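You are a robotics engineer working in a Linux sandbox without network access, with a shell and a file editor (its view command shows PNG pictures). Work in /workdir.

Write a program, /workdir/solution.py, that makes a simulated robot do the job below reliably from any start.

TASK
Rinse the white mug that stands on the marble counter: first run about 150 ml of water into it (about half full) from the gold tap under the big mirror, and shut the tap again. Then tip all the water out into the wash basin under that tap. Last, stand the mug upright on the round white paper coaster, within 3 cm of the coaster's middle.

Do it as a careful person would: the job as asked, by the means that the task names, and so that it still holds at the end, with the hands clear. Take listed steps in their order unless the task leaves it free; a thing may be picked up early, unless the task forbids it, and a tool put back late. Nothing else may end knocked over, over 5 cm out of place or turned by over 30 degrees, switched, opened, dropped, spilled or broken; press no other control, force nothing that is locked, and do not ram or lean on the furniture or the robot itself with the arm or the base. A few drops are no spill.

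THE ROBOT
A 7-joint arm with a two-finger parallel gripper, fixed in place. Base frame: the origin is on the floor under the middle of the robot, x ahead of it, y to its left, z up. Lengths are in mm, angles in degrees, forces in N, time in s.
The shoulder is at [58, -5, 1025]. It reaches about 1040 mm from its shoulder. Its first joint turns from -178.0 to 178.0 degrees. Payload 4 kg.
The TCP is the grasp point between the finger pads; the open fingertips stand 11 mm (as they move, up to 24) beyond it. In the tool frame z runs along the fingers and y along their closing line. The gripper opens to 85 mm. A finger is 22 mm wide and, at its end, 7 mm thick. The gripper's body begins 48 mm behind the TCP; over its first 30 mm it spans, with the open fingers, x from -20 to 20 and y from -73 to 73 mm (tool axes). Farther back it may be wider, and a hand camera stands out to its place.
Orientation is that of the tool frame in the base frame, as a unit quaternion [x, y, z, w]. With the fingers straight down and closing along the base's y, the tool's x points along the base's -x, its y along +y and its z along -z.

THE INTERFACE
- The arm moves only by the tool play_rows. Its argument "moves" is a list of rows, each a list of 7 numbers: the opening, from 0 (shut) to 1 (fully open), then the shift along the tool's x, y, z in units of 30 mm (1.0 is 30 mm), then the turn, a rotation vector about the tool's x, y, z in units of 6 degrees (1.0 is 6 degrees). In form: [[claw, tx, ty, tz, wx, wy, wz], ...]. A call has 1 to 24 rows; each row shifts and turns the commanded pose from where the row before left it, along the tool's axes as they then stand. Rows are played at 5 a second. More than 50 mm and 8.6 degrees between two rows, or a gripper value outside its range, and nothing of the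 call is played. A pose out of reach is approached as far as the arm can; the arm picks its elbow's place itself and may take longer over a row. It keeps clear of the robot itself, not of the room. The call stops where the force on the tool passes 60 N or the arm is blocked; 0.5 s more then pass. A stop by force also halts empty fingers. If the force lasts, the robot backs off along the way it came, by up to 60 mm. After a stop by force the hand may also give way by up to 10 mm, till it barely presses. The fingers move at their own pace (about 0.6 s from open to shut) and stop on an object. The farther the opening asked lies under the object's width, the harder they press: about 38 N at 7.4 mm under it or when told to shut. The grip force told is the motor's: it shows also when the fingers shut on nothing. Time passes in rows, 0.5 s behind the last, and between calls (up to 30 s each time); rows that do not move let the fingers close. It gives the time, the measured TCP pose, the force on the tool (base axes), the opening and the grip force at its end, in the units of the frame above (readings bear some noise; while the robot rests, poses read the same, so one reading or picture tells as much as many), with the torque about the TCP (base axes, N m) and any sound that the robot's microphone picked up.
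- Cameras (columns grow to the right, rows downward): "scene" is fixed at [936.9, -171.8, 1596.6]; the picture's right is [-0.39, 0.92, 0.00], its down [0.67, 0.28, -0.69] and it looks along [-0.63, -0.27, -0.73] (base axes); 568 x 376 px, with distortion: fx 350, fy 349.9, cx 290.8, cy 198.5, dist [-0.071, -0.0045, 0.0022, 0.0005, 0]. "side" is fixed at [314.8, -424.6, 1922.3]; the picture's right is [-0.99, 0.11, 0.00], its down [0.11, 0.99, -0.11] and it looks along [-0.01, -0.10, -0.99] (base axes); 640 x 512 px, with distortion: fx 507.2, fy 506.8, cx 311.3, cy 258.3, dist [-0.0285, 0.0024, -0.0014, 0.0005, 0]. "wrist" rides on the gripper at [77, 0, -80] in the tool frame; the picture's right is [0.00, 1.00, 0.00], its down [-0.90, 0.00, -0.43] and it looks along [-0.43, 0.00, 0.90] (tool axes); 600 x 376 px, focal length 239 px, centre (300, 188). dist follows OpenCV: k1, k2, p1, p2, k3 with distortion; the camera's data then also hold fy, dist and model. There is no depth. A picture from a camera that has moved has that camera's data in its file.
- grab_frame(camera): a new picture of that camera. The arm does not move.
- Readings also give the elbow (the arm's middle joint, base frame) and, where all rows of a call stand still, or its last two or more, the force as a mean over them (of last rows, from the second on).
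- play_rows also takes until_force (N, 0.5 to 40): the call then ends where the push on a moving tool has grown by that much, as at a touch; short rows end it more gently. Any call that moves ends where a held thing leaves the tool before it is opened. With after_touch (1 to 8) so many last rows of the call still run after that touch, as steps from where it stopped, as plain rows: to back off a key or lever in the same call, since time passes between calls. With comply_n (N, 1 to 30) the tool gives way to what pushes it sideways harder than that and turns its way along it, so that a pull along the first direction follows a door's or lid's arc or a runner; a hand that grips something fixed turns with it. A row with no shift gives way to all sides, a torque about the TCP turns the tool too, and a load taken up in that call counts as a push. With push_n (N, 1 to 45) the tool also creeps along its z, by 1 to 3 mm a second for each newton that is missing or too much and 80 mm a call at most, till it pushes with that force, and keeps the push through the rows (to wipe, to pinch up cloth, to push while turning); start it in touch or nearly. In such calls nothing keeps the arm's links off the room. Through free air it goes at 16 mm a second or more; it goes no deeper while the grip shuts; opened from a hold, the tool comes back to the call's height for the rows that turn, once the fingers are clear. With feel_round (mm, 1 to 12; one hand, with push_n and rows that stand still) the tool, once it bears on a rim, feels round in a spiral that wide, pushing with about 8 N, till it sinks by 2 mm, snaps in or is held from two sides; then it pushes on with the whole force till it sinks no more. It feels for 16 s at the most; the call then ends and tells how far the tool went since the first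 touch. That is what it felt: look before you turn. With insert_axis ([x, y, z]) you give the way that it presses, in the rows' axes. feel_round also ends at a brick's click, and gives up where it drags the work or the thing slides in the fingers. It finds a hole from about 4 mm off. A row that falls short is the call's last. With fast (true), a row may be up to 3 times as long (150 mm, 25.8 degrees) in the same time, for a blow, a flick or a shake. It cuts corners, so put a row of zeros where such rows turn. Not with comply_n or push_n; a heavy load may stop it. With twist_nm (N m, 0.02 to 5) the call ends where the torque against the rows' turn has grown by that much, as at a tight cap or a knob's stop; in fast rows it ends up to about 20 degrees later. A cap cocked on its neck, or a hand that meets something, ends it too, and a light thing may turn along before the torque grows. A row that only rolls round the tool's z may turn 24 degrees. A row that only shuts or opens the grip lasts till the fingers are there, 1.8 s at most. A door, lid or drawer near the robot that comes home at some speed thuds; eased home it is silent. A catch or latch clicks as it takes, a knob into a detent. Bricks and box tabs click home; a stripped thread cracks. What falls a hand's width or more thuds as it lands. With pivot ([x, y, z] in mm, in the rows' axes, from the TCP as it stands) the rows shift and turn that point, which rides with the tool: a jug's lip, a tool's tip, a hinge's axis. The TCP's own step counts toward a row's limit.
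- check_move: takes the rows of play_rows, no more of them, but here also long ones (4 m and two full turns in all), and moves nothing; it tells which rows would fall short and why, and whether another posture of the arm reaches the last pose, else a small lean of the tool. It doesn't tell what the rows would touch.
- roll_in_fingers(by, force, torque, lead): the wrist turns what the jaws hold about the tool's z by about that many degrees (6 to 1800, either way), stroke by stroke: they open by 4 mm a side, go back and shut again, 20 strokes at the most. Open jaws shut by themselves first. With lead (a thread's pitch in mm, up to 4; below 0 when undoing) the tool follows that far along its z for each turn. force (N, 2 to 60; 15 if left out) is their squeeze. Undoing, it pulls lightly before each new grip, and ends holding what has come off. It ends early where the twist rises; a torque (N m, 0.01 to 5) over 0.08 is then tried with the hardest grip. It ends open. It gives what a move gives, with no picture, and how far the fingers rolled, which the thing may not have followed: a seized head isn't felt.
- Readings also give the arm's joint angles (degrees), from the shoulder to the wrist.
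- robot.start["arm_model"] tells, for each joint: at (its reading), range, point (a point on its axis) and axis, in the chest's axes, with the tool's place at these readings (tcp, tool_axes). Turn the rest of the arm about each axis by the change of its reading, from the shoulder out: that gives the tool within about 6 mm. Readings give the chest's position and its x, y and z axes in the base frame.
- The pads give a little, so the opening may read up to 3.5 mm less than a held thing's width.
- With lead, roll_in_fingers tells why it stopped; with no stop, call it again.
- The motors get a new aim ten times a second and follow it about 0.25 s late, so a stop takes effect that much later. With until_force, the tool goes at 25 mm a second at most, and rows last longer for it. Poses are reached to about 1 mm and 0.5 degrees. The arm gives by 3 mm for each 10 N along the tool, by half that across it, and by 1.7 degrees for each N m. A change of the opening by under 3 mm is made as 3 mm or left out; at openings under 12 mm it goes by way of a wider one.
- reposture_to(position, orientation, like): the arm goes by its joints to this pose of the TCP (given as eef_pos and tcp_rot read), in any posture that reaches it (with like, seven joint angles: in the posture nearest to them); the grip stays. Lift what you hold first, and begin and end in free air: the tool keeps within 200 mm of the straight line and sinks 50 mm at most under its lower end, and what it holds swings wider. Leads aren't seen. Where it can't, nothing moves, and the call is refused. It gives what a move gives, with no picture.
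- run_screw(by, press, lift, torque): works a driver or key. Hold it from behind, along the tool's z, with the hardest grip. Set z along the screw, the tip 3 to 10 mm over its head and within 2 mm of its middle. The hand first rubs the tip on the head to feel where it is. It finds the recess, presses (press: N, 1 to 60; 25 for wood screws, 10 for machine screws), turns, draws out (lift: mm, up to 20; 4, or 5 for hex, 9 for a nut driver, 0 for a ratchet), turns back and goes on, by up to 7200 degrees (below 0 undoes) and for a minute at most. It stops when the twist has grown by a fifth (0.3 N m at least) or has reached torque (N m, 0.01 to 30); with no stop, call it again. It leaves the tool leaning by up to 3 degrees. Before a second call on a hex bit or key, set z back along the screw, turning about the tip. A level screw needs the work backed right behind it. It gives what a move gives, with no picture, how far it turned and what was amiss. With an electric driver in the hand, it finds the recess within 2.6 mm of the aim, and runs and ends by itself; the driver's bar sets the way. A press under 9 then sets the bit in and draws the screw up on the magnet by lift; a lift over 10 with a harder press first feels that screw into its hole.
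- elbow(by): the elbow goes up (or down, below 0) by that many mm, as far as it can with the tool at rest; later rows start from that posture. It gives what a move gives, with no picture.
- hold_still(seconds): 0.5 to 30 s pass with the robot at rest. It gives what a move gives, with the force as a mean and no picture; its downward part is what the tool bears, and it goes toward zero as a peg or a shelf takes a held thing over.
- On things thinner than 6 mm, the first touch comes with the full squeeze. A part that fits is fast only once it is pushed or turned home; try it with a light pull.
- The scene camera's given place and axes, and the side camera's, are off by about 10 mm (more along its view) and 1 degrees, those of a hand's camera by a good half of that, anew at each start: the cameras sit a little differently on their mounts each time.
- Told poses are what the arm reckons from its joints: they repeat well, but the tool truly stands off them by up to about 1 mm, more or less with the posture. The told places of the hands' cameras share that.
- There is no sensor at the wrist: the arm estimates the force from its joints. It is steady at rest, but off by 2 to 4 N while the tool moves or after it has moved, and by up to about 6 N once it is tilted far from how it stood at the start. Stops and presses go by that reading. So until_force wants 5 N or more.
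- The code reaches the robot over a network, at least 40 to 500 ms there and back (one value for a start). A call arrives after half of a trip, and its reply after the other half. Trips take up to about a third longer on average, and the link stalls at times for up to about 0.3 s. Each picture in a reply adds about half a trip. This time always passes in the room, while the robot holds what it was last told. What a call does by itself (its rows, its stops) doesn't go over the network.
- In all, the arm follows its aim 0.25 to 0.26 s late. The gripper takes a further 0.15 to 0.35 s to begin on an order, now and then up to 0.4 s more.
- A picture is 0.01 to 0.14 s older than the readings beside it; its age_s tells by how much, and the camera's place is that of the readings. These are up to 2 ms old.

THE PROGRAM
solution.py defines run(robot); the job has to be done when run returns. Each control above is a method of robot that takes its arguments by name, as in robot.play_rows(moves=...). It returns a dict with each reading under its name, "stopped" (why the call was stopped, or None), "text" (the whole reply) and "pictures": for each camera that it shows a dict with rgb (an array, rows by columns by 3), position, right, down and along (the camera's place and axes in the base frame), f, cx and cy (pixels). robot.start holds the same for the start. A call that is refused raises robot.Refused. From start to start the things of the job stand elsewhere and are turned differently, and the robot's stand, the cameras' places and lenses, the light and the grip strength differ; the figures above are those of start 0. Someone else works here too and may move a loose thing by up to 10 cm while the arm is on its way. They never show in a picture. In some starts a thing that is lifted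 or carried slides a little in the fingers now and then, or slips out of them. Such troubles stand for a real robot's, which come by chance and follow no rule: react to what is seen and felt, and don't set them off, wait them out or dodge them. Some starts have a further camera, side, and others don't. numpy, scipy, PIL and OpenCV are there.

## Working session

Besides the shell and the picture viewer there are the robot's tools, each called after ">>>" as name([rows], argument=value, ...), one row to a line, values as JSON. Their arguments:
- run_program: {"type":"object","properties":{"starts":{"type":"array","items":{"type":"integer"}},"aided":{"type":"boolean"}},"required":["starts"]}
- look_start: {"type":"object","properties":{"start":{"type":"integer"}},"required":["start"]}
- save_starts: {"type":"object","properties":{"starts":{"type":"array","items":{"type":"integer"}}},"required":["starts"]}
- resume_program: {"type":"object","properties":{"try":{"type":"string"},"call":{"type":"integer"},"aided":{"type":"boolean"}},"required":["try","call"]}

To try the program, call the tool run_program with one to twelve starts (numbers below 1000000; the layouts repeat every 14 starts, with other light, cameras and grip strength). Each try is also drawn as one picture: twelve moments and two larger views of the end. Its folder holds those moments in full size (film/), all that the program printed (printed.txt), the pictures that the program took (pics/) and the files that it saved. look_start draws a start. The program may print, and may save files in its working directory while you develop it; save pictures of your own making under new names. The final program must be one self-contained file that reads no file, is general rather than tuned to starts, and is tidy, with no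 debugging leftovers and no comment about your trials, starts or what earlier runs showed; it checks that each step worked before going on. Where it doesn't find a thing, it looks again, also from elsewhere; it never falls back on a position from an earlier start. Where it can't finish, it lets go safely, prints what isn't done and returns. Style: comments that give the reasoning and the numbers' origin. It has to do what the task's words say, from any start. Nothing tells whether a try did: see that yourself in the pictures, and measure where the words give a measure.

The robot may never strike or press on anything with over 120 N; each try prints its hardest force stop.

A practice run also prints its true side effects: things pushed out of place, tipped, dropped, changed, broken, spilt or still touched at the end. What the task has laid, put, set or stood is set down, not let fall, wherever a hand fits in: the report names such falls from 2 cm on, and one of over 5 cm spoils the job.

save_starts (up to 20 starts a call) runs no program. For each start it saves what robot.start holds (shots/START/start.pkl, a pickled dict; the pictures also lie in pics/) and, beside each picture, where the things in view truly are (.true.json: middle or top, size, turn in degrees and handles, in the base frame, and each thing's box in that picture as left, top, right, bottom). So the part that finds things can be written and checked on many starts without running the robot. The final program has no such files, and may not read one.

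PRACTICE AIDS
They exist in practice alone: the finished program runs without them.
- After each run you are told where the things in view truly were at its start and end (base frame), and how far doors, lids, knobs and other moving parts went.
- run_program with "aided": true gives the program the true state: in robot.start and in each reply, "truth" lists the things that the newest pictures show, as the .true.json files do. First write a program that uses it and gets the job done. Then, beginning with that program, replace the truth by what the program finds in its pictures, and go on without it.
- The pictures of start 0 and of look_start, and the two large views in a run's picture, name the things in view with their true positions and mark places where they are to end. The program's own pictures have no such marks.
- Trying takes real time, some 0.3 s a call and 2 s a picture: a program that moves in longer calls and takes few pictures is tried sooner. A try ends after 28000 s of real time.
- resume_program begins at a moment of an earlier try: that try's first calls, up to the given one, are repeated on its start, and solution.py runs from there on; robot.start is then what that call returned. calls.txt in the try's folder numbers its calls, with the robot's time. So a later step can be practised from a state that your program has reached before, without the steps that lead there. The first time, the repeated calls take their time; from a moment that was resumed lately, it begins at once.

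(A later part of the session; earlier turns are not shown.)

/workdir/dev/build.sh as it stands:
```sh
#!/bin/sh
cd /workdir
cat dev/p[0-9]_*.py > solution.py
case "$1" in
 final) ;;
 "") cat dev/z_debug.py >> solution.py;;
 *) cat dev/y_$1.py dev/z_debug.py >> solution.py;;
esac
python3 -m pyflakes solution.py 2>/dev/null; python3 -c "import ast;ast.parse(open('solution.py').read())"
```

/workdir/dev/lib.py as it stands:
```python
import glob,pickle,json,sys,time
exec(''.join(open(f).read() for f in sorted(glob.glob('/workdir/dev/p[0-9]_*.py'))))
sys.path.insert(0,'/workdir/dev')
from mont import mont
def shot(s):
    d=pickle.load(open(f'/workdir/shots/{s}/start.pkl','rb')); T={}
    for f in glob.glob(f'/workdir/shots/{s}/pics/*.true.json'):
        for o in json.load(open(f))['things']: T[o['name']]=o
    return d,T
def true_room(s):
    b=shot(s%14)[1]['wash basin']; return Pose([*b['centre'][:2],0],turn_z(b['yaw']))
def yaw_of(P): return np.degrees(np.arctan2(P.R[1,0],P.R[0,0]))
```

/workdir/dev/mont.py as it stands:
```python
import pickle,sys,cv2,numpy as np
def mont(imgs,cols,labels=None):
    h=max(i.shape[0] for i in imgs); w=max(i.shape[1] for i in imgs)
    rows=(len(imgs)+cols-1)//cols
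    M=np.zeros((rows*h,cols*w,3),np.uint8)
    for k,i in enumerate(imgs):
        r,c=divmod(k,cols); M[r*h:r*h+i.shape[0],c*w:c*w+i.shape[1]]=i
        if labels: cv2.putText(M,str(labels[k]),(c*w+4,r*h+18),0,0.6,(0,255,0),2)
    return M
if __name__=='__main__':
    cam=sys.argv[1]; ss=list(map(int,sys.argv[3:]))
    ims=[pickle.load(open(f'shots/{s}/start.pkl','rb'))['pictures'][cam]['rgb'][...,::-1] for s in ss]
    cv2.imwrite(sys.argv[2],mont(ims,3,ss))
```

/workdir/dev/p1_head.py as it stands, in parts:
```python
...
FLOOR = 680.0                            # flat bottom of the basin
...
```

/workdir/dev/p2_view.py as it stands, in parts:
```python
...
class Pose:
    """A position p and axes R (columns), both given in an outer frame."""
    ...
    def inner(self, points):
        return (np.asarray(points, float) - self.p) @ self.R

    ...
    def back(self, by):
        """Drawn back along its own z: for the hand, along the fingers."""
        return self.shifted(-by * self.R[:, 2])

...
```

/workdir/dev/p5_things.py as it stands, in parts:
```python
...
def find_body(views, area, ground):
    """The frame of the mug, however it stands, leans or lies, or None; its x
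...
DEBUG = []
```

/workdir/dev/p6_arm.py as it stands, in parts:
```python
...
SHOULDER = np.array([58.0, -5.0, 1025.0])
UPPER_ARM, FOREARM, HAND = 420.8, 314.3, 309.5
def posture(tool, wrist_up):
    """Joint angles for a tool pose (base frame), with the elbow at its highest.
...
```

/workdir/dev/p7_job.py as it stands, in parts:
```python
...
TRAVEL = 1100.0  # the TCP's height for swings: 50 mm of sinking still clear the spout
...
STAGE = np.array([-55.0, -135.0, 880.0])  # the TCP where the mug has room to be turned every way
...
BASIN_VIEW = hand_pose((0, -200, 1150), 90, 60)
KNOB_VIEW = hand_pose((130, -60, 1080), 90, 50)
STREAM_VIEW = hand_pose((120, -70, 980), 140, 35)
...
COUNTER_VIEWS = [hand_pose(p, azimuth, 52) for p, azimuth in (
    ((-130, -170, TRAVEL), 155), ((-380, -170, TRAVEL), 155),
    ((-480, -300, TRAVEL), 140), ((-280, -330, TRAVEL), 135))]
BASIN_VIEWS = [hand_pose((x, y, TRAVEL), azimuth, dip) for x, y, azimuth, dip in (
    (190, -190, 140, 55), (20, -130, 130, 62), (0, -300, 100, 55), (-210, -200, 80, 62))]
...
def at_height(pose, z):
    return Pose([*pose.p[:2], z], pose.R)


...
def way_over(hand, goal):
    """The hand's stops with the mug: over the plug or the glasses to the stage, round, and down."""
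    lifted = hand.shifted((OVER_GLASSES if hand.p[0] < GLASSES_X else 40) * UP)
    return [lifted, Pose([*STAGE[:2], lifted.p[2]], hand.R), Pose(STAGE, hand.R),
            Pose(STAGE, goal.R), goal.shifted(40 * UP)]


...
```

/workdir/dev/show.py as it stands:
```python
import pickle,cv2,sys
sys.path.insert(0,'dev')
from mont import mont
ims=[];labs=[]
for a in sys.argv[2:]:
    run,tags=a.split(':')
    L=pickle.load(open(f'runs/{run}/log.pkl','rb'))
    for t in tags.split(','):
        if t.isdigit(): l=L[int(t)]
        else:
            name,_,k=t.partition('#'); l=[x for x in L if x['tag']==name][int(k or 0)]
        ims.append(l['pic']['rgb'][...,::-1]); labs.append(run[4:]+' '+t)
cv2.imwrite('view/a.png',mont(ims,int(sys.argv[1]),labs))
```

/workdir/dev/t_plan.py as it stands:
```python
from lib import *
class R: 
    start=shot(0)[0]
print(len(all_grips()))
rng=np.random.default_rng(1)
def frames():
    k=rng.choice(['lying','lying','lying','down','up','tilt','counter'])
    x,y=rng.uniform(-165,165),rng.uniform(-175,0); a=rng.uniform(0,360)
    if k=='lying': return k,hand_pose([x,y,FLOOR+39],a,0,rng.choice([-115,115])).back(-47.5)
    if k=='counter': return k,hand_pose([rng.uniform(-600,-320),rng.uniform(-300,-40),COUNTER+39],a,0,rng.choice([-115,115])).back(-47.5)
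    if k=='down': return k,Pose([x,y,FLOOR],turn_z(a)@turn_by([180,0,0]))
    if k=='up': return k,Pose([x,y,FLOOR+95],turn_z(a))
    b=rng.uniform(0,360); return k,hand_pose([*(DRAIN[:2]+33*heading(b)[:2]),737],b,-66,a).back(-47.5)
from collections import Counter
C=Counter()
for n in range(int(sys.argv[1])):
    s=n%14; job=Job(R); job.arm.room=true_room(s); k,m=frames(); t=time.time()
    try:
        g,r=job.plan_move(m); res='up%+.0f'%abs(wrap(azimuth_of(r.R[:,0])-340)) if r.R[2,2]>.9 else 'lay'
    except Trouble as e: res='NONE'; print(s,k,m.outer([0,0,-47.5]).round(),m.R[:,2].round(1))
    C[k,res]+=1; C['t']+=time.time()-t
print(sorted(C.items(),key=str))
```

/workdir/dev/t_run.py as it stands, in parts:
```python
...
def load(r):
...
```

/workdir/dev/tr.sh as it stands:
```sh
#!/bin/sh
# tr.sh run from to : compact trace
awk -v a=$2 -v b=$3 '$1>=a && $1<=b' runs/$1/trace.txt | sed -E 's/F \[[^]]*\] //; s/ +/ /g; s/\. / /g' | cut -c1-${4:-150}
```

```bash
cd /workdir/dev; python3 - <<'E'
s=open('p7_job.py').read()
s=s.replace("""    return [lifted, Pose([*STAGE[:2], lifted.p[2]], hand.R), Pose(STAGE, hand.R),""","""    return [lifted, Pose([STAGE[0], -110, max(lifted.p[2], 830)], hand.R), Pose(STAGE, hand.R),""")
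open('p7_job.py','w').write(s)
E
python3 t_why.py 84 | grep -v '^      '; python3 t_plan.py 120
```

```text
6 tilt [ 16.   6. 737.] [0.2 0.3 0.9] handle [-0.7 -0.6  0.4]
   120 [ 0.4  0.3 -0.8] elb 58..69 tw 41 bend 57..89 roll 95 clear -0@6
5 lying [ 65. -65. 719.] [ 0.5 -0.9  0. ] handle [ 0.8  0.4 -0.4]
   77 [ 0.5  0.3 -0.8] elb 62..81 tw 49 bend 49..96 roll 36 clear 5@4
8 tilt [  0.  13. 737.] [0.1 0.4 0.9] handle [ 0.8  0.6 -0.3]
   42 [ 0.3  0.5 -0.8] elb 119..130 tw 132 bend 18..58 roll 128 clear 11@6
2 tilt [ 20.   2. 737.] [0.3 0.3 0.9] handle [-0.6 -0.7  0.4]
   144 [ 0.3  0.5 -0.8] elb 79..87 tw 53 bend 39..79 roll 113 clear -3@6
7 lying [ 19. -21. 719.] [1.  0.2 0. ] handle [ 0.2 -0.9 -0.4]
   154 [ 0.5  0.  -0.8] elb 9..42 tw 27 bend 84..119 roll 65 clear 17@3
9 tilt [  1.  13. 737.] [0.1 0.4 0.9] handle [ 0.7 -0.7  0.3]
   147 [-0.6  0.4 -0.7] elb 77..102 tw 74 bend 38..45 roll 91 clear -3@6
5 tilt [ -2.  13. 737.] [0.  0.4 0.9] handle [-0.3 -0.9  0.4]
   150 [ 0.2  0.5 -0.8] elb 76..90 tw 53 bend 32..67 roll 82 clear -4@6
9 tilt [ -5.  13. 737.] [-0.   0.4  0.9] handle [-0.9 -0.3  0.1]
   178 [-0.6  0.3 -0.7] elb 69..97 tw 64 bend 46..53 roll 87 clear -7@3
11 tilt [-17.  10. 737.] [-0.2  0.4  0.9] handle [-0.9  0.2 -0.2]
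   149 [-0.5  0.3 -0.8] elb 88..106 tw 66 bend 30..50 roll 94 clear -4@6
0 tilt [ 19.   3. 737.] [0.3 0.3 0.9] handle [-0.8 -0.5  0.4]
   130 [ 0.4  0.4 -0.8] elb 87..95 tw 56 bend 36..76 roll 112 clear -1@6
2 tilt [  6.  11. 737.] [0.1 0.4 0.9] handle [-0.6 -0.7  0.4]
   154 [ 0.2  0.5 -0.8] elb 81..90 tw 54 bend 34..74 roll 97 clear -4@6
8 lying [ 61.  -3. 719.] [0.4 0.9 0. ] handle [-0.8  0.4 -0.4]
   77 [-0.5  0.3 -0.8] elb 90..108 tw 50 bend 47..82 roll 50 clear 5@4
13 tilt [ -8.  13. 737.] [-0.   0.4  0.9] handle [ 0.4 -0.8  0.4]
   166 [-0.5  0.4 -0.8] elb 90..109 tw 76 bend 31..46 roll 98 clear -6@6
[((np.str_('lying'), 'NONE'), 3), ((np.str_('lying'), 'lay'), 11), ((np.str_('lying'), 'up'), 16), ((np.str_('tilt'), 'NONE'), 10), ((np.str_('tilt'), 'lay'), 1), ((np.str_('tilt'), 'up'), 43)]
240
9 lying [ 138. -168.  719.] [-1.  -0.2  0. ]
8 down [153. -80. 728.] [-0. -0. -1.]
3 tilt [-16.  11. 737.] [-0.1  0.4  0.9]
[('t', 85.60190629959106), ((np.str_('counter'), 'lay'), 9), ((np.str_('counter'), 'up+10'), 1), ((np.str_('counter'), 'up+90'), 6), ((np.str_('down'), 'NONE'), 1), ((np.str_('down'), 'lay'), 19), ((np.str_('lying'), 'NONE'), 1), ((np.str_('lying'), 'lay'), 40), ((np.str_('lying'), 'up+10'), 5), ((np.str_('lying'), 'up+150'), 4), ((np.str_('lying'), 'up+40'), 1), ((np.str_('lying'), 'up+90'), 4), ((np.str_('tilt'), 'NONE'), 1), ((np.str_('tilt'), 'lay'), 1), ((np.str_('tilt'), 'up+10'), 12), ((np.str_('up'), 'up+10'), 14), ((np.str_('up'), 'up+40'), 1)]
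```

```bash
cd /workdir; dev/build.sh drop
```

```text
(no output)
```

>>> run_program(starts=[4,8,1,6,11,13], aided=true)

```text
start 4: the program ran to its end; ended at 418 s after 138 calls; force stops 0; side effects: mug tipped; picture: runs/017_start4/film.png
truly, at the start (base frame, mm): mug middle [726.0, -500.0, 867.0], turned 180.0 degrees; wash basin middle [271.0, -674.0, 601.0], turned -180.0 degrees; right coaster top [608.0, -643.0, 820.0], turned 1.0 degrees
truly, at the end (base frame, mm): mug middle [294.0, -564.0, 711.0], turned -90.0 degrees; wash basin middle [271.0, -674.0, 601.0], turned -180.0 degrees; right coaster top [608.0, -643.0, 820.0], turned 1.0 degrees; paper coaster middle [608.0, -643.0, 820.0], turned -20.0 degrees; soap dish middle [420.0, -825.0, 826.0], turned 162.0 degrees; guest soap middle [422.0, -834.0, 835.0], turned -150.0 degrees; wash basin stopper middle [275.0, -652.0, 679.0], turned to 90.0 degrees (shut 0.0, open 90.0)
truly, parts that move: bamboo box drawer slides from 0 (shut) to 150 (open) mm: 0 at the start, 0 to 0 on the way, 0 at the end; basin tap knob turns from 0 (shut) to 90 (open) degrees: 0 at the start, 0 to 0 on the way, 0 at the end; wash basin stopper turns from 0 (shut) to 90 (open) degrees: 90 at the start, 90 to 90 on the way, 90 at the end
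DROP pour
recovered 312.4
DROP pour
Trying again, as a pose was out of reach.
Trying again, as a pose was out of reach.
Trying again, as a pose was out of reach.
FAILED a pose was out of reach
Trying again, as a pose was out of reach.
t 418.0

start 8: the program ran to its end; ended at 184 s after 93 calls; force stops 0; side effects: mug tipped; mug was dropped, not set down; mug was let fall 9 cm into its place; picture: runs/017_start8/film.png
truly, at the start (base frame, mm): mug middle [531.0, 231.0, 867.0], turned -90.0 degrees; wash basin middle [574.0, -79.0, 601.0], turned -90.0 degrees; right coaster top [442.0, 464.0, 820.0], turned 22.0 degrees; basin tap knob middle [748.0, -190.0, 879.0], turned to 0.0 degrees (shut 0.0, open 90.0)
truly, at the end (base frame, mm): mug middle [408.0, 76.0, 711.0], turned -162.0 degrees; wash basin middle [574.0, -79.0, 601.0], turned -90.0 degrees; right coaster top [442.0, 464.0, 820.0], turned 22.0 degrees; soap dish middle [725.0, 70.0, 826.0], turned -108.0 degrees; guest soap middle [734.0, 72.0, 835.0], turned -60.0 degrees
truly, parts that move: basin tap knob turns from 0 (shut) to 90 (open) degrees: 0 at the start, 0 to 0 on the way, 0 at the end; bamboo box drawer slides from 0 (shut) to 150 (open) mm: 0 at the start, 0 to 0 on the way, 0 at the end; wash basin stopper turns from 0 (shut) to 90 (open) degrees: 90 at the start, 90 to 90 on the way, 90 at the end; top supply drawer slides from 0 (shut) to 360 (open) mm: 0 at the start, 0 to 0 on the way, 0 at the end
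DROP pour
Trying again, as a pose was out of reach.
Trying again, as a pose was out of reach.
Trying again, as a pose was out of reach.
FAILED a pose was out of reach
t 183.8

start 1: the program ran to its end; ended at 433 s after 166 calls; force stops 0; side effects: mug was let fall 4 cm into its place; picture: runs/017_start1/film.png
truly, at the start (base frame, mm): mug middle [679.0, 126.0, 867.0], turned -135.0 degrees; wash basin middle [350.0, -462.0, 601.0], turned -135.0 degrees; right coaster top [602.0, -156.0, 820.0], turned -152.0 degrees; paper coaster middle [602.0, -156.0, 820.0], turned -173.0 degrees; polishing cloth middle [787.0, -232.0, 919.0], its own corners [[928.0, -221.0, 921.0], [777.0, -375.0, 921.0], [770.0, -375.0, 918.0], [969.0, -232.0, 918.0]], 54% lying open
truly, at the end (base frame, mm): mug middle [291.0, -349.0, 727.0], turned -141.0 degrees; wash basin middle [350.0, -462.0, 601.0], turned -135.0 degrees; right coaster top [602.0, -156.0, 820.0], turned -152.0 degrees; basin tap knob middle [394.0, -663.0, 879.0], turned to 0.0 degrees (shut 0.0, open 90.0)
truly, parts that move: bamboo box drawer slides from 0 (shut) to 150 (open) mm: 0 at the start, 0 to 0 on the way, 0 at the end; basin tap knob turns from 0 (shut) to 90 (open) degrees: 0 at the start, 0 to 0 on the way, 0 at the end; wash basin stopper turns from 0 (shut) to 90 (open) degrees: 90 at the start, 90 to 90 on the way, 90 at the end
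DROP pour
recovered 128.7
DROP edge
recovered 303.3
DROP edge
recovered 420.1
t 433.1

start 6: the program ran to its end; ended at 439 s after 167 calls; force stops 0; side effects: mug was dropped, not set down; picture: runs/017_start6/film.png
truly, at the start (base frame, mm): mug middle [684.0, -480.0, 867.0], turned 180.0 degrees; wash basin middle [221.0, -674.0, 601.0], turned -180.0 degrees; right coaster top [576.0, -648.0, 820.0], turned -87.0 degrees
truly, at the end (base frame, mm): mug middle [261.0, -544.0, 727.0], turned 141.0 degrees; wash basin middle [221.0, -674.0, 601.0], turned -180.0 degrees; right coaster top [576.0, -648.0, 820.0], turned -87.0 degrees; basin tap knob middle [110.0, -848.0, 879.0], turned to 0.0 degrees (shut 0.0, open 90.0)
truly, parts that move: bamboo box drawer slides from 0 (shut) to 150 (open) mm: 0 at the start, 0 to 0 on the way, 0 at the end; basin tap knob turns from 0 (shut) to 90 (open) degrees: 0 at the start, 0 to 0 on the way, 0 at the end; wash basin stopper turns from 0 (shut) to 90 (open) degrees: 90 at the start, 90 to 90 on the way, 90 at the end; top supply drawer slides from 0 (shut) to 360 (open) mm: 0 at the start, 0 to 0 on the way, 0 at the end; left cleaning cupboard door turns from 0 (shut) to 100 (open) degrees: 0 at the start, 0 to 0 on the way, 0 at the end; right cleaning cupboard door turns from 0 (shut) to 100 (open) degrees: 0 at the start, 0 to 0 on the way, 0 at the end; top narrow drawer slides from 0 (shut) to 360 (open) mm: 0 at the start, 0 to 0 on the way, 0 at the end
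DROP edge
Trying again, as the mug did not come between the fingers.
recovered 197.2
DROP edge
recovered 357.8
DROP edge
recovered 426.9
t 438.9

start 11: the program ran to its end; ended at 221 s after 75 calls; force stops 0; side effects: mug tipped; mug was dropped, not set down; mug was let fall 10 cm into its place; picture: runs/017_start11/film.png
truly, at the start (base frame, mm): mug middle [668.0, -293.0, 867.0], turned 180.0 degrees; wash basin middle [221.0, -624.0, 601.0], turned -180.0 degrees; right coaster top [691.0, -579.0, 820.0], turned -156.0 degrees
truly, at the end (base frame, mm): mug middle [368.0, -462.0, 711.0], turned 125.0 degrees; wash basin middle [221.0, -624.0, 601.0], turned -180.0 degrees; right coaster top [691.0, -579.0, 820.0], turned -156.0 degrees; soap dish middle [370.0, -775.0, 826.0], turned 162.0 degrees; guest soap middle [372.0, -784.0, 835.0], turned -150.0 degrees
truly, parts that move: bamboo box drawer slides from 0 (shut) to 150 (open) mm: 0 at the start, 0 to 0 on the way, 0 at the end; basin tap knob turns from 0 (shut) to 90 (open) degrees: 0 at the start, 0 to 0 on the way, 0 at the end; wash basin stopper turns from 0 (shut) to 90 (open) degrees: 90 at the start, 90 to 90 on the way, 90 at the end; top supply drawer slides from 0 (shut) to 360 (open) mm: 0 at the start, 0 to 0 on the way, 0 at the end
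DROP pour
Trying again, as the mug does not lie where it seemed to.
Trying again, as the mug does not lie where it seemed to.
Trying again, as the mug does not lie where it seemed to.
FAILED the mug does not lie where it seemed to
t 220.9

start 13: the program ran to its end; ended at 793 s after 278 calls; force stops 0; side effects: none; picture: runs/017_start13/film.png
truly, at the start (base frame, mm): mug middle [643.0, -428.0, 867.0], turned 180.0 degrees; wash basin middle [221.0, -624.0, 601.0], turned -180.0 degrees; right coaster top [628.0, -571.0, 820.0], turned -92.0 degrees
truly, at the end (base frame, mm): mug middle [259.0, -501.0, 727.0], turned 169.0 degrees; wash basin middle [221.0, -624.0, 601.0], turned -180.0 degrees; right coaster top [628.0, -571.0, 820.0], turned -92.0 degrees; basin tap knob middle [110.0, -798.0, 879.0], turned to 0.0 degrees (shut 0.0, open 90.0)
truly, parts that move: bamboo box drawer slides from 0 (shut) to 150 (open) mm: 0 at the start, 0 to 0 on the way, 0 at the end; basin tap knob turns from 0 (shut) to 90 (open) degrees: 0 at the start, 0 to 0 on the way, 0 at the end; wash basin stopper turns from 0 (shut) to 90 (open) degrees: 90 at the start, 90 to 90 on the way, 90 at the end
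DROP pour
recovered 295.4
DROP pour
Trying again, as the mug does not lie where it seemed to.
recovered 561.4
DROP pour
recovered 779.0
t 792.3
```

```bash
cd /workdir; awk '$1>=335' runs/017_start4/trace.txt | sed -E 's/F \[[^]]*\] //; s/ +/ /g; s/\. / /g' | cut -c1-190 | head -60
```

```text
354.4 repos 0 [ -0.1 -300.2 1099.8] az100 w 85.2 0.0 q [-43, -5, 5, 111, -154, -46, 134] 
354.4 TRUE #28 mug [-171.7 -75.4 760.5] h-130 tilt 89 centre [-184 -90 713.] handle [-223 -124 697.]
358.5 repos 0 [-210.6 -199.6 1100.1] az81 w 85.2 0.0 q [-38, 35, -2, 55, -153, -78, 114] 
358.5 TRUE #29 mug [-171.7 -75.4 760.5] h-130 tilt 89 centre [-184 -90 713.] handle [-223 -124 697.]
358.5 find_body #29 [-212.9 -44.9 722.2] az141 votes 0.89 ERR [-3.7 1.4 2.3] axis 1 handle 108
358.5 > stand_up [-212.9 -44.9 722.2] az141
358.5 find_handle #29 249.000 True ERR [-3.7 1.4 2.3] axis 1 handle 4
358.5 > move_mug [-212.9 -44.9 722.2] az141
358.5 > plan_move [-212.9 -44.9 722.2] az141
358.5 plan hand [-156.4 -89.3 725.3] az154 dip 54 rest z [1 0 0.] x [ 0 0.9 -0.4]
371.2 repos 0 [ -55.2 -200.4 1099.4] az154 w 85.2 0.2 q [-74, 14, 2, 91, -34, 55, 49] 
373.9 play_ 9 [ -88 -121.8 831 ] az154 w 85.2 0.1 q [-81, 45, -11, 96, -52, 23, 79] 
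373.9 TRUE #30 mug [-171.7 -75.4 760.5] h-130 tilt 89 centre [-184 -90 713.] handle [-223 -124 697.]
373.9 find_body #30 [-212.4 -44.9 721.7] az141 votes 0.88 ERR [-3.4 1.1 2.6] axis 1 handle 108
373.9 find_handle #30 249.000 True ERR [-3.4 1.1 2.6] axis 1 handle 4
373.9 > plan_move [-212.4 -44.9 721.7] az141
373.9 plan hand [-156.3 -89.7 726.1] az154 dip 56 rest z [1 0 0.] x [ 0 0.9 -0.4]
378.6 play_ 5 [-125.7 -104.5 775.1] az154 w 85.2 0.1 q [-76, 53, -11, 90, -53, 20, 78] 
381.9 play_ 7 [-156.6 -89.4 725.7] az154 w 85.2 0.1 q [-74, 61, -11, 84, -53, 17, 77] 
383.9 play_ 1 [-156.4 -89.5 725.7] az154 w 77.5 24.9 q [-74, 61, -12, 84, -53, 17, 78] 
389.7 play_ 24 [ -54.8 -134.4 879.2] az32 w 77.5 24.9 q [-18, 74, 85, 68, -44, 77, -75] 
392.4 play_ 9 [ -44.5 -130.3 764.3] az8 w 77.5 24.3 q [-29, 86, 82, 51, -48, 88, -104] 
396.2 elbow 0 [ -44 -130.5 763.8] az7 w 77.5 24.8 q [-48, 69, 8, 49, 21, 80, -136] 
397.9 play_ 4 [ -43.9 -130.1 735.8] az8 w 77.5 24.4 q [-48, 72, 8, 49, 21, 78, -137] 
399.7 play_ 2 [ -44.3 -130.3 725.9] az7 w 77.5 24.5 q [-48, 73, 9, 49, 20, 77, -137] stopped in row 2: the force on the tool changed by as much as was asked; the commanded pose now lies on t
401.2 play_ 1 [ -44.3 -130.1 726.1] az8 w 85.2 0.2 q [-48, 73, 9, 49, 20, 77, -137] 
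403.5 play_ 7 [-103.7 -138.7 817.5] az8 w 85.2 0.1 q [-44, 72, 10, 33, 18, 94, -134] 
407.3 play_ 9 [-102.8 -190.7 1050.8] az8 w 85.2 0.1 q [-37, 58, 36, 23, 1, 117, -99] 
407.3 ! search_mug a pose was out of reach
407.3 > search_mug 
408.8 elbow 0 [-102.8 -190.6 1050.7] az8 w 85.2 0.0 q [-39, 58, 27, 22, 8, 117, -101] 
410.3 play_ 4 [-102.5 -193.5 1059.4] az9 w 85.2 0.0 q [-37, 57, 35, 23, 2, 117, -99] 
410.3 ! search_mug a pose was out of reach
410.3 > search_mug 
411.5 elbow 0 [-102.5 -193.5 1059.3] az9 w 85.2 0.1 q [-37, 57, 35, 23, 2, 117, -99] 
412.7 play_ 3 [-101.4 -194.5 1065.4] az9 w 85.2 0.1 q [-37, 57, 35, 22, 2, 118, -99] 
412.7 ! search_mug a pose was out of reach
412.7 > search_mug 
414.4 elbow 0 [-101.4 -194.7 1065.3] az9 w 85.2 0.1 q [-37, 57, 34, 22, 3, 118, -99] 
415.6 play_ 3 [-100.6 -196.3 1070.6] az11 w 85.2 0.0 q [-36, 56, 38, 24, 1, 117, -98] 
415.6 ! search_mug a pose was out of reach
415.6 > park 
416.7 elbow 0 [-100.6 -196.2 1070.6] az10 w 85.2 0.1 q [-36, 56, 38, 24, 1, 117, -98] 
418.0 play_ 3 [-100 -198.6 1075.4] az11 w 85.2 0.0 q [-36, 56, 38, 24, 1, 118, -98] 
```

```bash
cd /workdir; awk '$1>=55' runs/017_start8/trace.txt | sed -E 's/F \[[^]]*\] //; s/ +/ /g; s/\. / /g' | cut -c1-190 | head -50
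```

```text
56.5 play_ 8 [-326.6 -43.3 891 ] az158 w 85.1 0.2 q [1, 33, -8, 116, 100, -35, -48] 
56.5 TRUE #7 mug [-329.7 -44.2 914.5] h0 tilt 0
56.5 find_held_rim #7 [-328.8 -42.7 915.4] 
58.5 play_ 1 [-326.3 -43.7 891.2] az158 w 77.9 33.4 q [1, 33, -8, 116, 99, -35, -48] 
60.2 play_ 5 [-326 -43.9 925.8] az158 w 77.9 33.8 q [2, 29, -6, 114, 106, -37, -57] 
60.2 held-nominal (f,s,u) [-0.1 -0.3 -0.2] w 77.9
60.2 > take 
60.2 held-nominal (f,s,u) [-0.1 -0.3 -0.2] w 77.9
64.1 play_ 16 [ -57.2 -131.1 825.6] az160 w 77.9 33.1 q [-32, 41, 7, 119, 120, -57, -21] 
64.1 > see_held 
64.1 TRUE #8 mug [ -61.6 -131.7 849.5] h2 tilt 0
64.1 find_held_rim #8 [ -59.7 -130 849.7] 
64.1 held-nominal (f,s,u) [-0.2 -0.2 0.1] w 77.9
68.3 play_ 16 [ -57.1 -130.6 825.4] az160 w 77.9 33.7 q [-27, 49, 20, 117, 113, -75, -115] 
69.5 play_ 1 [ -57.1 -130.6 825.7] az160 w 85.1 0.0 q [-27, 49, 20, 117, 112, -74, -114] 
71.2 hold_ 0 [ -57.1 -130.7 825.5] az160 w 85.1 0.1 q [-27, 49, 20, 117, 112, -74, -114] 
71.2 > search_mug 
72.4 elbow 0 [ -56.9 -131.6 824.9] az160 w 85.1 0.1 q [-32, 48, 13, 117, 115, -70, -116] 
74.9 play_ 9 [ -56.9 -200 1099.3] az160 w 85.1 0.1 q [-32, 10, 20, 111, 132, -95, -147] 
79.9 repos 0 [ 190.1 -190.7 1099.6] az140 w 85.1 0.1 q [-60, 21, 4, 81, 147, -94, -63] 
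79.9 TRUE #9 mug [-161.5 -149 758.5] h-72 tilt 89 centre [-156 -167 711.] handle [-148 -215 687.]
82.7 repos 0 [ 20 -129.9 1100.4] az130 w 85.1 0.0 q [-36, 4, -1, 99, 152, -71, -97] 
82.7 TRUE #10 mug [-161.5 -149 758.5] h-72 tilt 89 centre [-156 -167 711.] handle [-148 -215 687.]
82.7 REFUSED reposture_to it found no way there; nothing moved
86.1 play_ 6 [ -0.1 -299.5 1100.2] az100 w 85.1 0.1 q [-84, -28, -6, 125, 142, -83, -86] 
86.1 TRUE #11 mug [-161.5 -149 758.5] h-72 tilt 89 centre [-156 -167 711.] handle [-148 -215 687.]
86.1 REFUSED reposture_to it found no way there; nothing moved
88.7 play_ 8 [-210.2 -200.4 1099.8] az80 w 85.1 0.0 q [-95, -64, -33, 112, 124, -102, -140] 
88.7 TRUE #12 mug [-161.5 -149 758.5] h-72 tilt 89 centre [-156 -167 711.] handle [-148 -215 687.]
88.7 find_body #12 [-206.9 -166.6 720.3] az-162 votes 0.74 ERR [-0.9 -0.8 0.5] axis 1 handle 117
88.7 > stand_up [-206.9 -166.6 720.3] az-162
88.7 find_handle #12 240.000 True ERR [-0.9 -0.8 0.5] axis 1 handle 3
88.7 > move_mug [-206.9 -166.6 720.3] az-162
88.7 > plan_move [-206.9 -166.6 720.3] az-162
88.7 plan hand [-141.8 -145.1 726 ] az18 dip 90 rest z [1 0 0.] x [ 0 0.9 -0.4]
88.7 REFUSED reposture_to it found no way there; nothing moved
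94.7 elbow 0 [-209.7 -200.3 1100.3] az80 w 85.1 0.1 q [-83, -56, -41, 111, 130, -88, -151] 
97.5 play_ 11 [ -56.4 -200.8 1099.1] az19 w 85.1 0.1 q [-135, -54, -50, 96, 135, -117, -175] 
98.5 elbow 0 [ -56.5 -200.8 1099.2] az19 w 85.1 0.0 q [-135, -54, -50, 96, 135, -117, -175] 
100.1 play_ 8 [-117 -162.4 925 ] az19 w 85.1 0.0 q [-133, -80, -54, 113, 115, -117, -176] 
100.1 ! move_mug a pose was out of reach
100.1 ! stand_up a pose was out of reach
100.1 ! search_mug a pose was out of reach
100.1 > search_mug 
101.1 elbow 0 [-116.8 -162.4 925.4] az19 w 85.1 0.0 q [-133, -80, -54, 113, 115, -117, -176] 
103.9 play_ 11 [-116.1 -199.8 1100.1] az85 w 85.1 0.0 q [-114, -42, -62, 95, 142, -104, -136] 
108.4 repos 0 [ 190.1 -189.8 1099.8] az140 w 85.1 0.0 q [-61, 21, 3, 81, 147, -93, -64] 
108.4 TRUE #13 mug [-161.5 -149 758.5] h-72 tilt 89 centre [-156 -167 711.] handle [-148 -215 687.]
111.2 repos 0 [ 20.2 -130 1100.6] az130 w 85.1 0.1 q [-38, 4, -3, 99, 152, -72, -97] 
111.2 TRUE #14 mug [-161.5 -149 758.5] h-72 tilt 89 centre [-156 -167 711.] handle [-148 -215 687.]
```

```bash
cd /workdir; grep -E "find_body|TRUE.*mug|plan hand|!" runs/017_start11/trace.txt | sed -E 's/F \[[^]]*\] //; s/ +/ /g; s/\. / /g' | cut -c1-190 | awk '$1>55' | head -24;  grep -E "find_body|!" runs/017_start13/trace.txt runs/017_start6/trace.txt runs/017_start1/trace.txt -h | sed -E 's/ +/ /g; s/\. / /g' | cut -c1-150
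```

```text
56.7 TRUE #8 mug [ -61.8 -130.8 848.5] h2 tilt 0
73.0 TRUE #9 mug [-158.7 -146.7 758.5] h-55 tilt 89 centre [-148 -162 711.] handle [-127 -206 687.]
76.5 TRUE #10 mug [-158.7 -146.7 758.5] h-55 tilt 89 centre [-148 -162 711.] handle [-127 -206 687.]
96.0 TRUE #11 mug [-158.7 -146.7 758.5] h-55 tilt 89 centre [-148 -162 711.] handle [-127 -206 687.]
99.0 TRUE #12 mug [-158.7 -146.7 758.5] h-55 tilt 89 centre [-148 -162 711.] handle [-127 -206 687.]
99.0 find_body #12 [-196.3 -175.8 718.3] az-145 votes 0.74 ERR [ 0.3 -0.5 -0 ] axis 3 handle 117
99.0 plan hand [-140.3 -136.7 726 ] az-30 dip 87 rest z [1 0 0.] x [ 0 0.9 -0.4]
115.7 TRUE #13 mug [-158.7 -146.7 758.5] h-55 tilt 89 centre [-148 -162 711.] handle [-127 -206 687.]
115.7 find_body #13 None votes 0.65 
115.7 ! move_mug the mug does not lie where it seemed to
115.7 ! stand_up the mug does not lie where it seemed to
115.7 ! search_mug the mug does not lie where it seemed to
129.6 TRUE #14 mug [-158.7 -146.7 758.5] h-55 tilt 89 centre [-148 -162 711.] handle [-127 -206 687.]
133.0 TRUE #15 mug [-158.7 -146.7 758.5] h-55 tilt 89 centre [-148 -162 711.] handle [-127 -206 687.]
138.1 TRUE #16 mug [-158.7 -146.7 758.5] h-55 tilt 89 centre [-148 -162 711.] handle [-127 -206 687.]
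141.1 TRUE #17 mug [-158.7 -146.7 758.5] h-55 tilt 89 centre [-148 -162 711.] handle [-127 -206 687.]
141.1 find_body #17 [-195.8 -175.9 719.7] az-145 votes 0.76 ERR [ 0.6 -0.3 0.5] axis 1 handle 117
141.1 plan hand [-139.9 -136.3 726.2] az-47 dip 87 rest z [1 0 0.] x [ 0 0.9 -0.4]
148.7 TRUE #18 mug [-158.7 -146.7 758.5] h-55 tilt 89 centre [-148 -162 711.] handle [-127 -206 687.]
148.7 find_body #18 None votes 0.67 
148.7 ! move_mug the mug does not lie where it seemed to
148.7 ! stand_up the mug does not lie where it seemed to
148.7 ! search_mug the mug does not lie where it seemed to
162.9 TRUE #19 mug [-158.7 -146.7 758.5] h-55 tilt 89 centre [-148 -162 711.] handle [-127 -206 687.]
107.5 find_body #12 [-148 -4.1 721.7] az73 votes 0.83 ERR [-1 1 2.4] axis 1 handle 116
129.2 find_body #13 [-148.8 -3.8 718.6] az73 votes 0.82 ERR [-2.4 1.5 -0.3] axis 2 handle 116
171.3 find_body #17 [ 24.1 -110.2 723.3] az19 votes 0.79 ERR [-0.3 2 1.7] axis 2 handle 117
183.5 find_body #18 [ 24.5 -110.7 718.9] az19 votes 0.91 ERR [ 0 1.7 -1.5] axis 0 handle 117
339.1 find_body #30 [-75.5 17.8 721.2] az42 votes 0.71 ERR [-0.4 1.4 2.1] axis 1 handle 115
356.3 find_body #31 None votes 0.70 
356.3 ! move_mug the mug does not lie where it seemed to
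356.3 ! stand_up the mug does not lie where it seemed to
356.3 ! search_mug the mug does not lie where it seemed to
380.3 find_body #35 [-76.9 19.5 720.6] az43 votes 0.73 ERR [-1.1 2.4 1.4] axis 1 handle 115
396.2 find_body #36 [-77 20.1 718.5] az44 votes 0.72 ERR [-1.1 2.9 0.6] axis 2 handle 115
437.1 find_body #40 [ 22.4 -111.8 723 ] az19 votes 0.81 ERR [0.1 1.3 1.3] axis 2 handle 117
448.5 find_body #41 [ 22.1 -112.4 719 ] az19 votes 0.92 ERR [-0.3 0.8 -1.5] axis 0 handle 117
594.2 find_body #53 [-125.9 6 719.6] az56 votes 0.82 ERR [-1.8 1.2 1.6] axis 3 handle 117
612.3 find_body #54 [-127.1 6.5 718.1] az56 votes 0.83 ERR [-2.9 1.7 0 ] axis 3 handle 117
654.7 find_body #58 [ 22.7 -110.6 722.4] az19 votes 0.81 ERR [0.2 1.3 0.9] axis 2 handle 117
667.2 find_body #59 [ 23.1 -110.7 719.5] az20 votes 0.94 ERR [ 0.5 1 -1.1] axis 1 handle 117
87.2 find_body #11 [-104.4 -108.4 723.5] az2 votes 0.98 ERR [ 3.2 -1 1.2] axis 2 handle 117
105.0 find_body #12 [-104.9 -108.4 721.1] az2 votes 1.09 ERR [ 2.7 -0.8 -0.6] axis 2 handle 117
117.7 ! move_mug the mug did not come between the fingers
117.7 ! stand_up the mug did not come between the fingers
117.7 ! search_mug the mug did not come between the fingers
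139.9 find_body #16 [-105.6 -106.7 722.4] az3 votes 0.98 ERR [ 1.9 -1.4 0.8] axis 2 handle 116
150.4 find_body #17 [-106 -107.4 720.4] az2 votes 1.08 ERR [ 1.5 -1.5 -0.5] axis 1 handle 116
234.2 find_body #25 [-108.4 -61.9 723.9] az30 votes 0.84 ERR [ 3.4 -0.4 1.4] axis 3 handle 117
251.6 find_body #26 [-108.7 -61.2 721 ] az31 votes 0.84 ERR [ 3.3 -0.1 -0 ] axis 1 handle 117
293.1 find_body #30 [ 25.5 -117.9 721.2] az20 votes 0.82 ERR [ 2.9 -0.9 0.2] axis 1 handle 116
304.7 find_body #31 [ 25.5 -117.8 719.9] az20 votes 0.97 ERR [ 2.8 -0.9 -0.9] axis 1 handle 116
392.8 find_body #40 [-189.1 -160.2 776.5] az-132 votes 1.18 ERR [ 1.9 -1.4 2.1] axis 2 handle 125
103.2 find_body #12 [ -69.1 -145.9 777.9] az-30 votes 1.15 ERR [2.3 2 3.4] axis 1 handle 13
151.2 find_body #20 [-33.7 -82 722.3] az25 votes 0.79 ERR [2.4 0.7 2.1] axis 1 handle 116
169.8 find_body #21 [-33.8 -81.9 721.8] az25 votes 0.95 ERR [2.7 0.1 0.5] axis 1 handle 116
189.1 find_body #22 [-34 -81.8 721.4] az25 votes 0.91 ERR [2.4 0.4 0.3] axis 1 handle 116
233.5 find_body #26 [ 25.4 -116.9 724.1] az21 votes 0.81 ERR [1.4 0.4 2.5] axis 1 handle 117
244.9 find_body #27 [ 26 -116.8 722.5] az21 votes 0.95 ERR [2 0.4 0.7] axis 2 handle 117
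339.5 find_body #35 [-132.9 -107.8 721.2] az8 votes 0.91 ERR [1.4 2.9 0 ] axis 1 handle 117
358.1 find_body #36 [-133.1 -109.6 720.4] az8 votes 0.96 ERR [ 1.1 1.5 -0.4] axis 1 handle 117
```

```bash
cd /workdir; sh dev/tr.sh 017_start6 87 118 200; grep -c REFUSED runs/01[2-7]*/trace.txt | grep -v ":0"; cat dev/t_run.py; cd dev; python3 - <<'E'
from lib import *
for name,V in [('BV',[BASIN_VIEW]),('KV',[KNOB_VIEW]),('SV',[at_height(STREAM_VIEW,TRAVEL)]),('B',BASIN_VIEWS),('C',COUNTER_VIEWS)]:
    for v in V:
        Q=np.array([posture(true_room(s)@v,False) for s in range(14)]); D=[np.hypot(*((true_room(s)@v).back(HAND).p-SHOULDER)[:2]) for s in range(14)]
        print(name,v.p,'dist %.0f..%.0f'%(min(D),max(D)),'j2 %.0f j4 %.0f..%.0f j6 %.0f..%.0f'%(Q[:,1].min(),Q[:,3].min(),Q[:,3].max(),Q[:,5].min(),Q[:,5].max()))
print([tuple(true_room(s).inner(SHOULDER)[:2].round()) for s in range(14)].__repr__().replace('np.float64',''))
E
```

```text
87.2 repos 0 [-210.6 -199.5 1099.6] az80 w 85.1 0.1 q [-41, 29, -2, 65, -154, -73, 115] 
87.2 TRUE #11 mug [-155 -106.9 758.5] h-87 tilt 89 centre [-154 -126 711.] handle [-143 -173 687.]
87.2 find_body #11 [-104.4 -108.4 723.5] az2 votes 0.98 ERR [ 3.2 -1 1.2] axis 2 handle 117
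87.2 > stand_up [-104.4 -108.4 723.5] az2
87.2 find_handle #11 123.000 True ERR [ 3.2 -1 1.2] axis 2 handle 6
87.2 > move_mug [-104.4 -108.4 723.5] az2
87.2 > plan_move [-104.4 -108.4 723.5] az2
87.2 plan hand [-126.8 -109.4 726.5] az179 dip 48 rest z [0 0 1.] x [ 0.9 -0.5 0 ]
102.7 repos 0 [ -55.1 -199.3 1099.6] az179 w 85.1 0.1 q [-86, 23, 4, 82, -44, 78, -76] 
105.0 play_ 9 [ -40.4 -111.2 823.3] az179 w 85.1 0.1 q [-91, 53, 0, 82, -52, 58, -52] 
105.0 TRUE #12 mug [-155 -106.9 758.5] h-87 tilt 89 centre [-154 -126 711.] handle [-143 -173 687.]
105.0 find_body #12 [-104.9 -108.4 721.1] az2 votes 1.09 ERR [ 2.7 -0.8 -0.6] axis 2 handle 117
105.0 find_handle #12 123.000 True ERR [ 2.7 -0.8 -0.6] axis 2 handle 6
105.0 > plan_move [-104.9 -108.4 721.1] az2
105.0 plan hand [-127.3 -109.3 724.3] az178 dip 47 rest z [0 0 1.] x [ 0.9 -0.5 0 ]
109.8 play_ 5 [ -86.7 -110.9 768 ] az178 w 85.1 0.1 q [-88, 59, -3, 82, -56, 51, -49] 
112.8 play_ 6 [-127.7 -109.7 723.4] az179 w 85.1 0.0 q [-85, 65, -4, 80, -59, 46, -48] 
114.5 play_ 1 [-128.3 -109.4 725.2] az179 w 82.1 20.9 q [-84, 65, -4, 79, -59, 47, -48] 
115.8 play_ 1 [-127.6 -109.7 724.2] az178 w 85.1 0.0 q [-85, 65, -4, 80, -59, 46, -48] 
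117.7 play_ 7 [ -53.3 -111.6 804.4] az178 w 85.1 0.0 q [-90, 55, -1, 83, -54, 55, -50] 
117.7 ! move_mug the mug did not come between the fingers
117.7 ! stand_up the mug did not come between the fingers
117.7 ! search_mug the mug did not come between the fingers
117.7 > search_mug 
runs/013_start1/trace.txt:1
runs/013_start8/trace.txt:1
runs/014_start8/trace.txt:1
runs/015_start4/trace.txt:1
runs/017_start1/trace.txt:2
runs/017_start13/trace.txt:1
runs/017_start8/trace.txt:12
from lib import *
def load(r):
    L=pickle.load(open(f'/workdir/runs/{r}/log.pkl','rb')); f=pickle.load(open(f'/workdir/runs/{r}/fit.pkl','rb')); out=[]; room=Pose(f[0],f[1]); I=room.inverse()
    for l in L:
        if l['cam']=='wrist':
            v=View(l['pic'],I@Pose(l['p'],l['R'])); v.camera=I@v.camera@Pose(f[2],f[3])
        else:
            v=View(l['pic']); v.camera=I@v.camera
        v.cam=l['cam']; v.rgb=l['pic']['rgb']; v.truth={o['name']:o for o in (l['truth'] or [])}
        v.mug=v.coaster=None; v.t=l['t']
        if 'mug' in v.truth:
            m=v.truth['mug']; a=m['yaw']-yaw_of(room); v.mug=room.inner(m['centre'])-19*heading(a)+[0,0,47.5]; v.handle=wrap(a); v.tilt=m['tilt']
        if 'paper coaster' in v.truth: v.coaster=room.inner(v.truth['paper coaster']['centre'])
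        out.append(v)
    return room,out
def draw(v,pts,col=(0,0,255),im=None,s=1):
    im=cv2.resize(v.rgb[...,::-1].copy(),None,fx=s,fy=s,interpolation=cv2.INTER_CUBIC) if im is None else im
    for p in (v.project(pts)+.5)*s-.5:
        if abs(p).max()<5000: cv2.circle(im,(int(round(p[0])),int(round(p[1]))),1,col,-1)
    return im
def true_mug(room,tr):
    """Rim frame of the mug from a truth record."""
    c,h=room.inner(tr['centre']),room.inner(tr['handles'][0]); yaw=tr['yaw']-yaw_of(room); best=None
    for r0 in (0,60,120,180,-60,-120):
        def RR(x): return Rotation.from_euler('ZYX',x,degrees=True).as_matrix()
        def res(x):
            R=RR(x); return np.r_[R@[53.5,0,7.7]-(h-c),np.degrees(np.arccos(np.clip(R[2,2],-1,1)))-tr['tilt'],wrap(x[0]-yaw)*1.5]
        f=least_squares(res,[yaw,1,r0+1.])
        if best is None or f.cost<best.cost: best=f
    R=RR(best.x); return Pose(c+R@[-19,0,47.5],R)
BV [   0. -200. 1150.] dist 177..380 j2 -19 j4 85..110 j6 58..67
KV [ 130.  -60. 1080.] dist 312..418 j2 3 j4 93..111 j6 27..43
SV [ 120.  -70. 1100.] dist 340..523 j2 10 j4 77..111 j6 49..91
B [ 190. -190. 1100.] dist 272..497 j2 -4 j4 73..111 j6 61..95
B [  20. -130. 1100.] dist 327..439 j2 3 j4 82..100 j6 51..74
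B [   0. -300. 1100.] dist 102..266 j2 -30 j4 112..127 j6 43..77
B [-210. -200. 1100.] dist 221..554 j2 -12 j4 55..114 j6 59..83
C [-130. -170. 1100.] dist 290..452 j2 -1 j4 83..110 j6 42..78
C [-380. -170. 1100.] dist 293..593 j2 -1 j4 48..109 j6 41..55
C [-480. -300. 1100.] dist 242..615 j2 -8 j4 40..116 j6 35..61
C [-280. -330. 1100.] dist 71..421 j2 -35 j4 89..130 j6 35..51
[((113.0), (-619.0)), ((-117.0), (-530.0)), ((226.0), (-616.0)), ((213.0), (-569.0)), ((213.0), (-669.0)), ((163.0), (-669.0)), ((163.0), (-669.0)), ((263.0), (-569.0)), ((-74.0), (-516.0)), ((213.0), (-669.0)), ((113.0), (-619.0)), ((163.0), (-619.0)), ((76.0), (-566.0)), ((163.0), (-619.0))]
```

```bash
cd /workdir; for r in 013_start1 013_start8 017_start1 017_start13 015_start4; do echo == $r; grep -v TRUE runs/$r/trace.txt | grep -E "REFUSED|play_|repos|elbow" | grep -B1 -A1 REFUSED | sed -E 's/F \[[^]]*\] //; s/ +/ /g' | cut -c1-120; done
```

```text
== 013_start1
270.9 repos 0 [-330.6 -329.8 1100.6] az110 w 85.2 0.0 q [37, -23, 1, 125, -142, -63, 105] 
270.9 REFUSED reposture_to it found no way there; nothing moved
274.9 play_ 6 [-129.5 -169.8 1101.4] az155 w 85.2 0.0 q [78, -81, 29, 105, -123, -105, 175] 
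== 013_start8
19.2 repos 0 [ 0.3 -199.8 1149.9] az91 w 85.1 0.0 q [-26, -18, 2, 109, -14, 63, 31] 
19.2 REFUSED reposture_to it found no way there; nothing moved
25.5 play_ 9 [-130.1 -169.9 1099.9] az155 w 85.1 0.0 q [-5, -2, 19, 110, -39, 75, 102] 
== 017_start1
99.9 repos 0 [ -0.2 -300.1 1100.1] az100 w 85.2 0.1 q [-111, -20, 2, 122, 145, -73, -93] 
99.9 REFUSED reposture_to it found no way there; nothing moved
103.2 play_ 8 [-210.2 -199.9 1099.6] az80 w 85.2 0.0 q [-124, -45, -46, 113, 136, -76, -153] 
--
147.1 repos 0 [ -0.5 -299.7 1099.7] az100 w 85.2 0.1 q [-112, -20, 2, 122, 145, -73, -93] 
147.1 REFUSED reposture_to it found no way there; nothing moved
151.2 play_ 8 [-209.3 -199.9 1100.4] az80 w 85.2 0.1 q [-125, -45, -46, 112, 136, -76, -153] 
== 017_start13
534.2 play_ 8 [ -54.8 -198.8 1100.4] az-6 w 85.1 0.1 q [-52, 23, 18, 68, -7, 90, -118] 
534.2 REFUSED reposture_to it found no way there; nothing moved
540.4 play_ 23 [ 27.3 -149.4 1098.9] az160 w 85.1 0.1 q [-118, 17, -23, 95, -42, 64, 93] 
== 015_start4
32.9 repos 0 [ 130.4 -59.9 1080.5] az90 w 85.2 0.1 q [-77, 18, 3, 92, 11, 31, -17] 
32.9 REFUSED reposture_to it found no way there; nothing moved
38.6 play_ 15 [-391.1 -203.3 1099.6] az160 w 85.2 0.1 q [-60, 40, -32, 61, 7, 40, 19] 
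```

```bash
cd /workdir/dev; cat > t_fp.py <<'E'
from t_run import *
import re
for r in sys.argv[1:]:
    room,V=load(r)
    idx=[int(m) for m in re.findall(r'find_body #(\d+)',open(f'../runs/{r}/trace.txt').read())]
    idx=[i for i in idx if i-1 not in idx][:2]
    for i in idx:
        vs=V[i-3:i+1]; m=next(v.mug for v in vs if v.mug is not None)
        area=(-20,210,-215,35) if m[0]<-130 else (90,210,-215,35) if m[0]<-20 else (-210,-110,-215,35)
        b=find_body(vs,area,FLOOR); print(r,i,m.round(),'false %.2f'%DEBUG[-1],flush=True)
E
python3 t_fp.py 017_start1 017_start4 017_start6 017_start8 017_start11 017_start13 015_start9
```

```text
017_start1 12 [ -71. -148.  774.] false 0.26
017_start1 20 [ -80. -101.  758.] false 0.27
017_start4 12 [-163. -137.  758.] false 0.38
017_start4 17 [ -22. -128.  758.] false 0.24
017_start6 11 [-155. -107.  758.] false 0.39
017_start6 16 [-155. -106.  758.] false 0.39
017_start8 12 [-161. -149.  758.] false 0.39
017_start8 16 [-161. -149.  758.] false 0.39
017_start11 12 [-159. -147.  758.] false 0.40
017_start11 17 [-159. -147.  758.] false 0.40
017_start13 12 [-159.  -51.  758.] false 0.39
017_start13 17 [ -20. -130.  758.] false 0.21
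015_start9 11 [-94. -19. 758.] false 0.25
015_start9 17 [-120. -170.  758.] false 0.25
```

```bash
cd /workdir; python3 dev/show.py 3 017_start11:9,10,11,12,13,18
```

```text
(no output)
```

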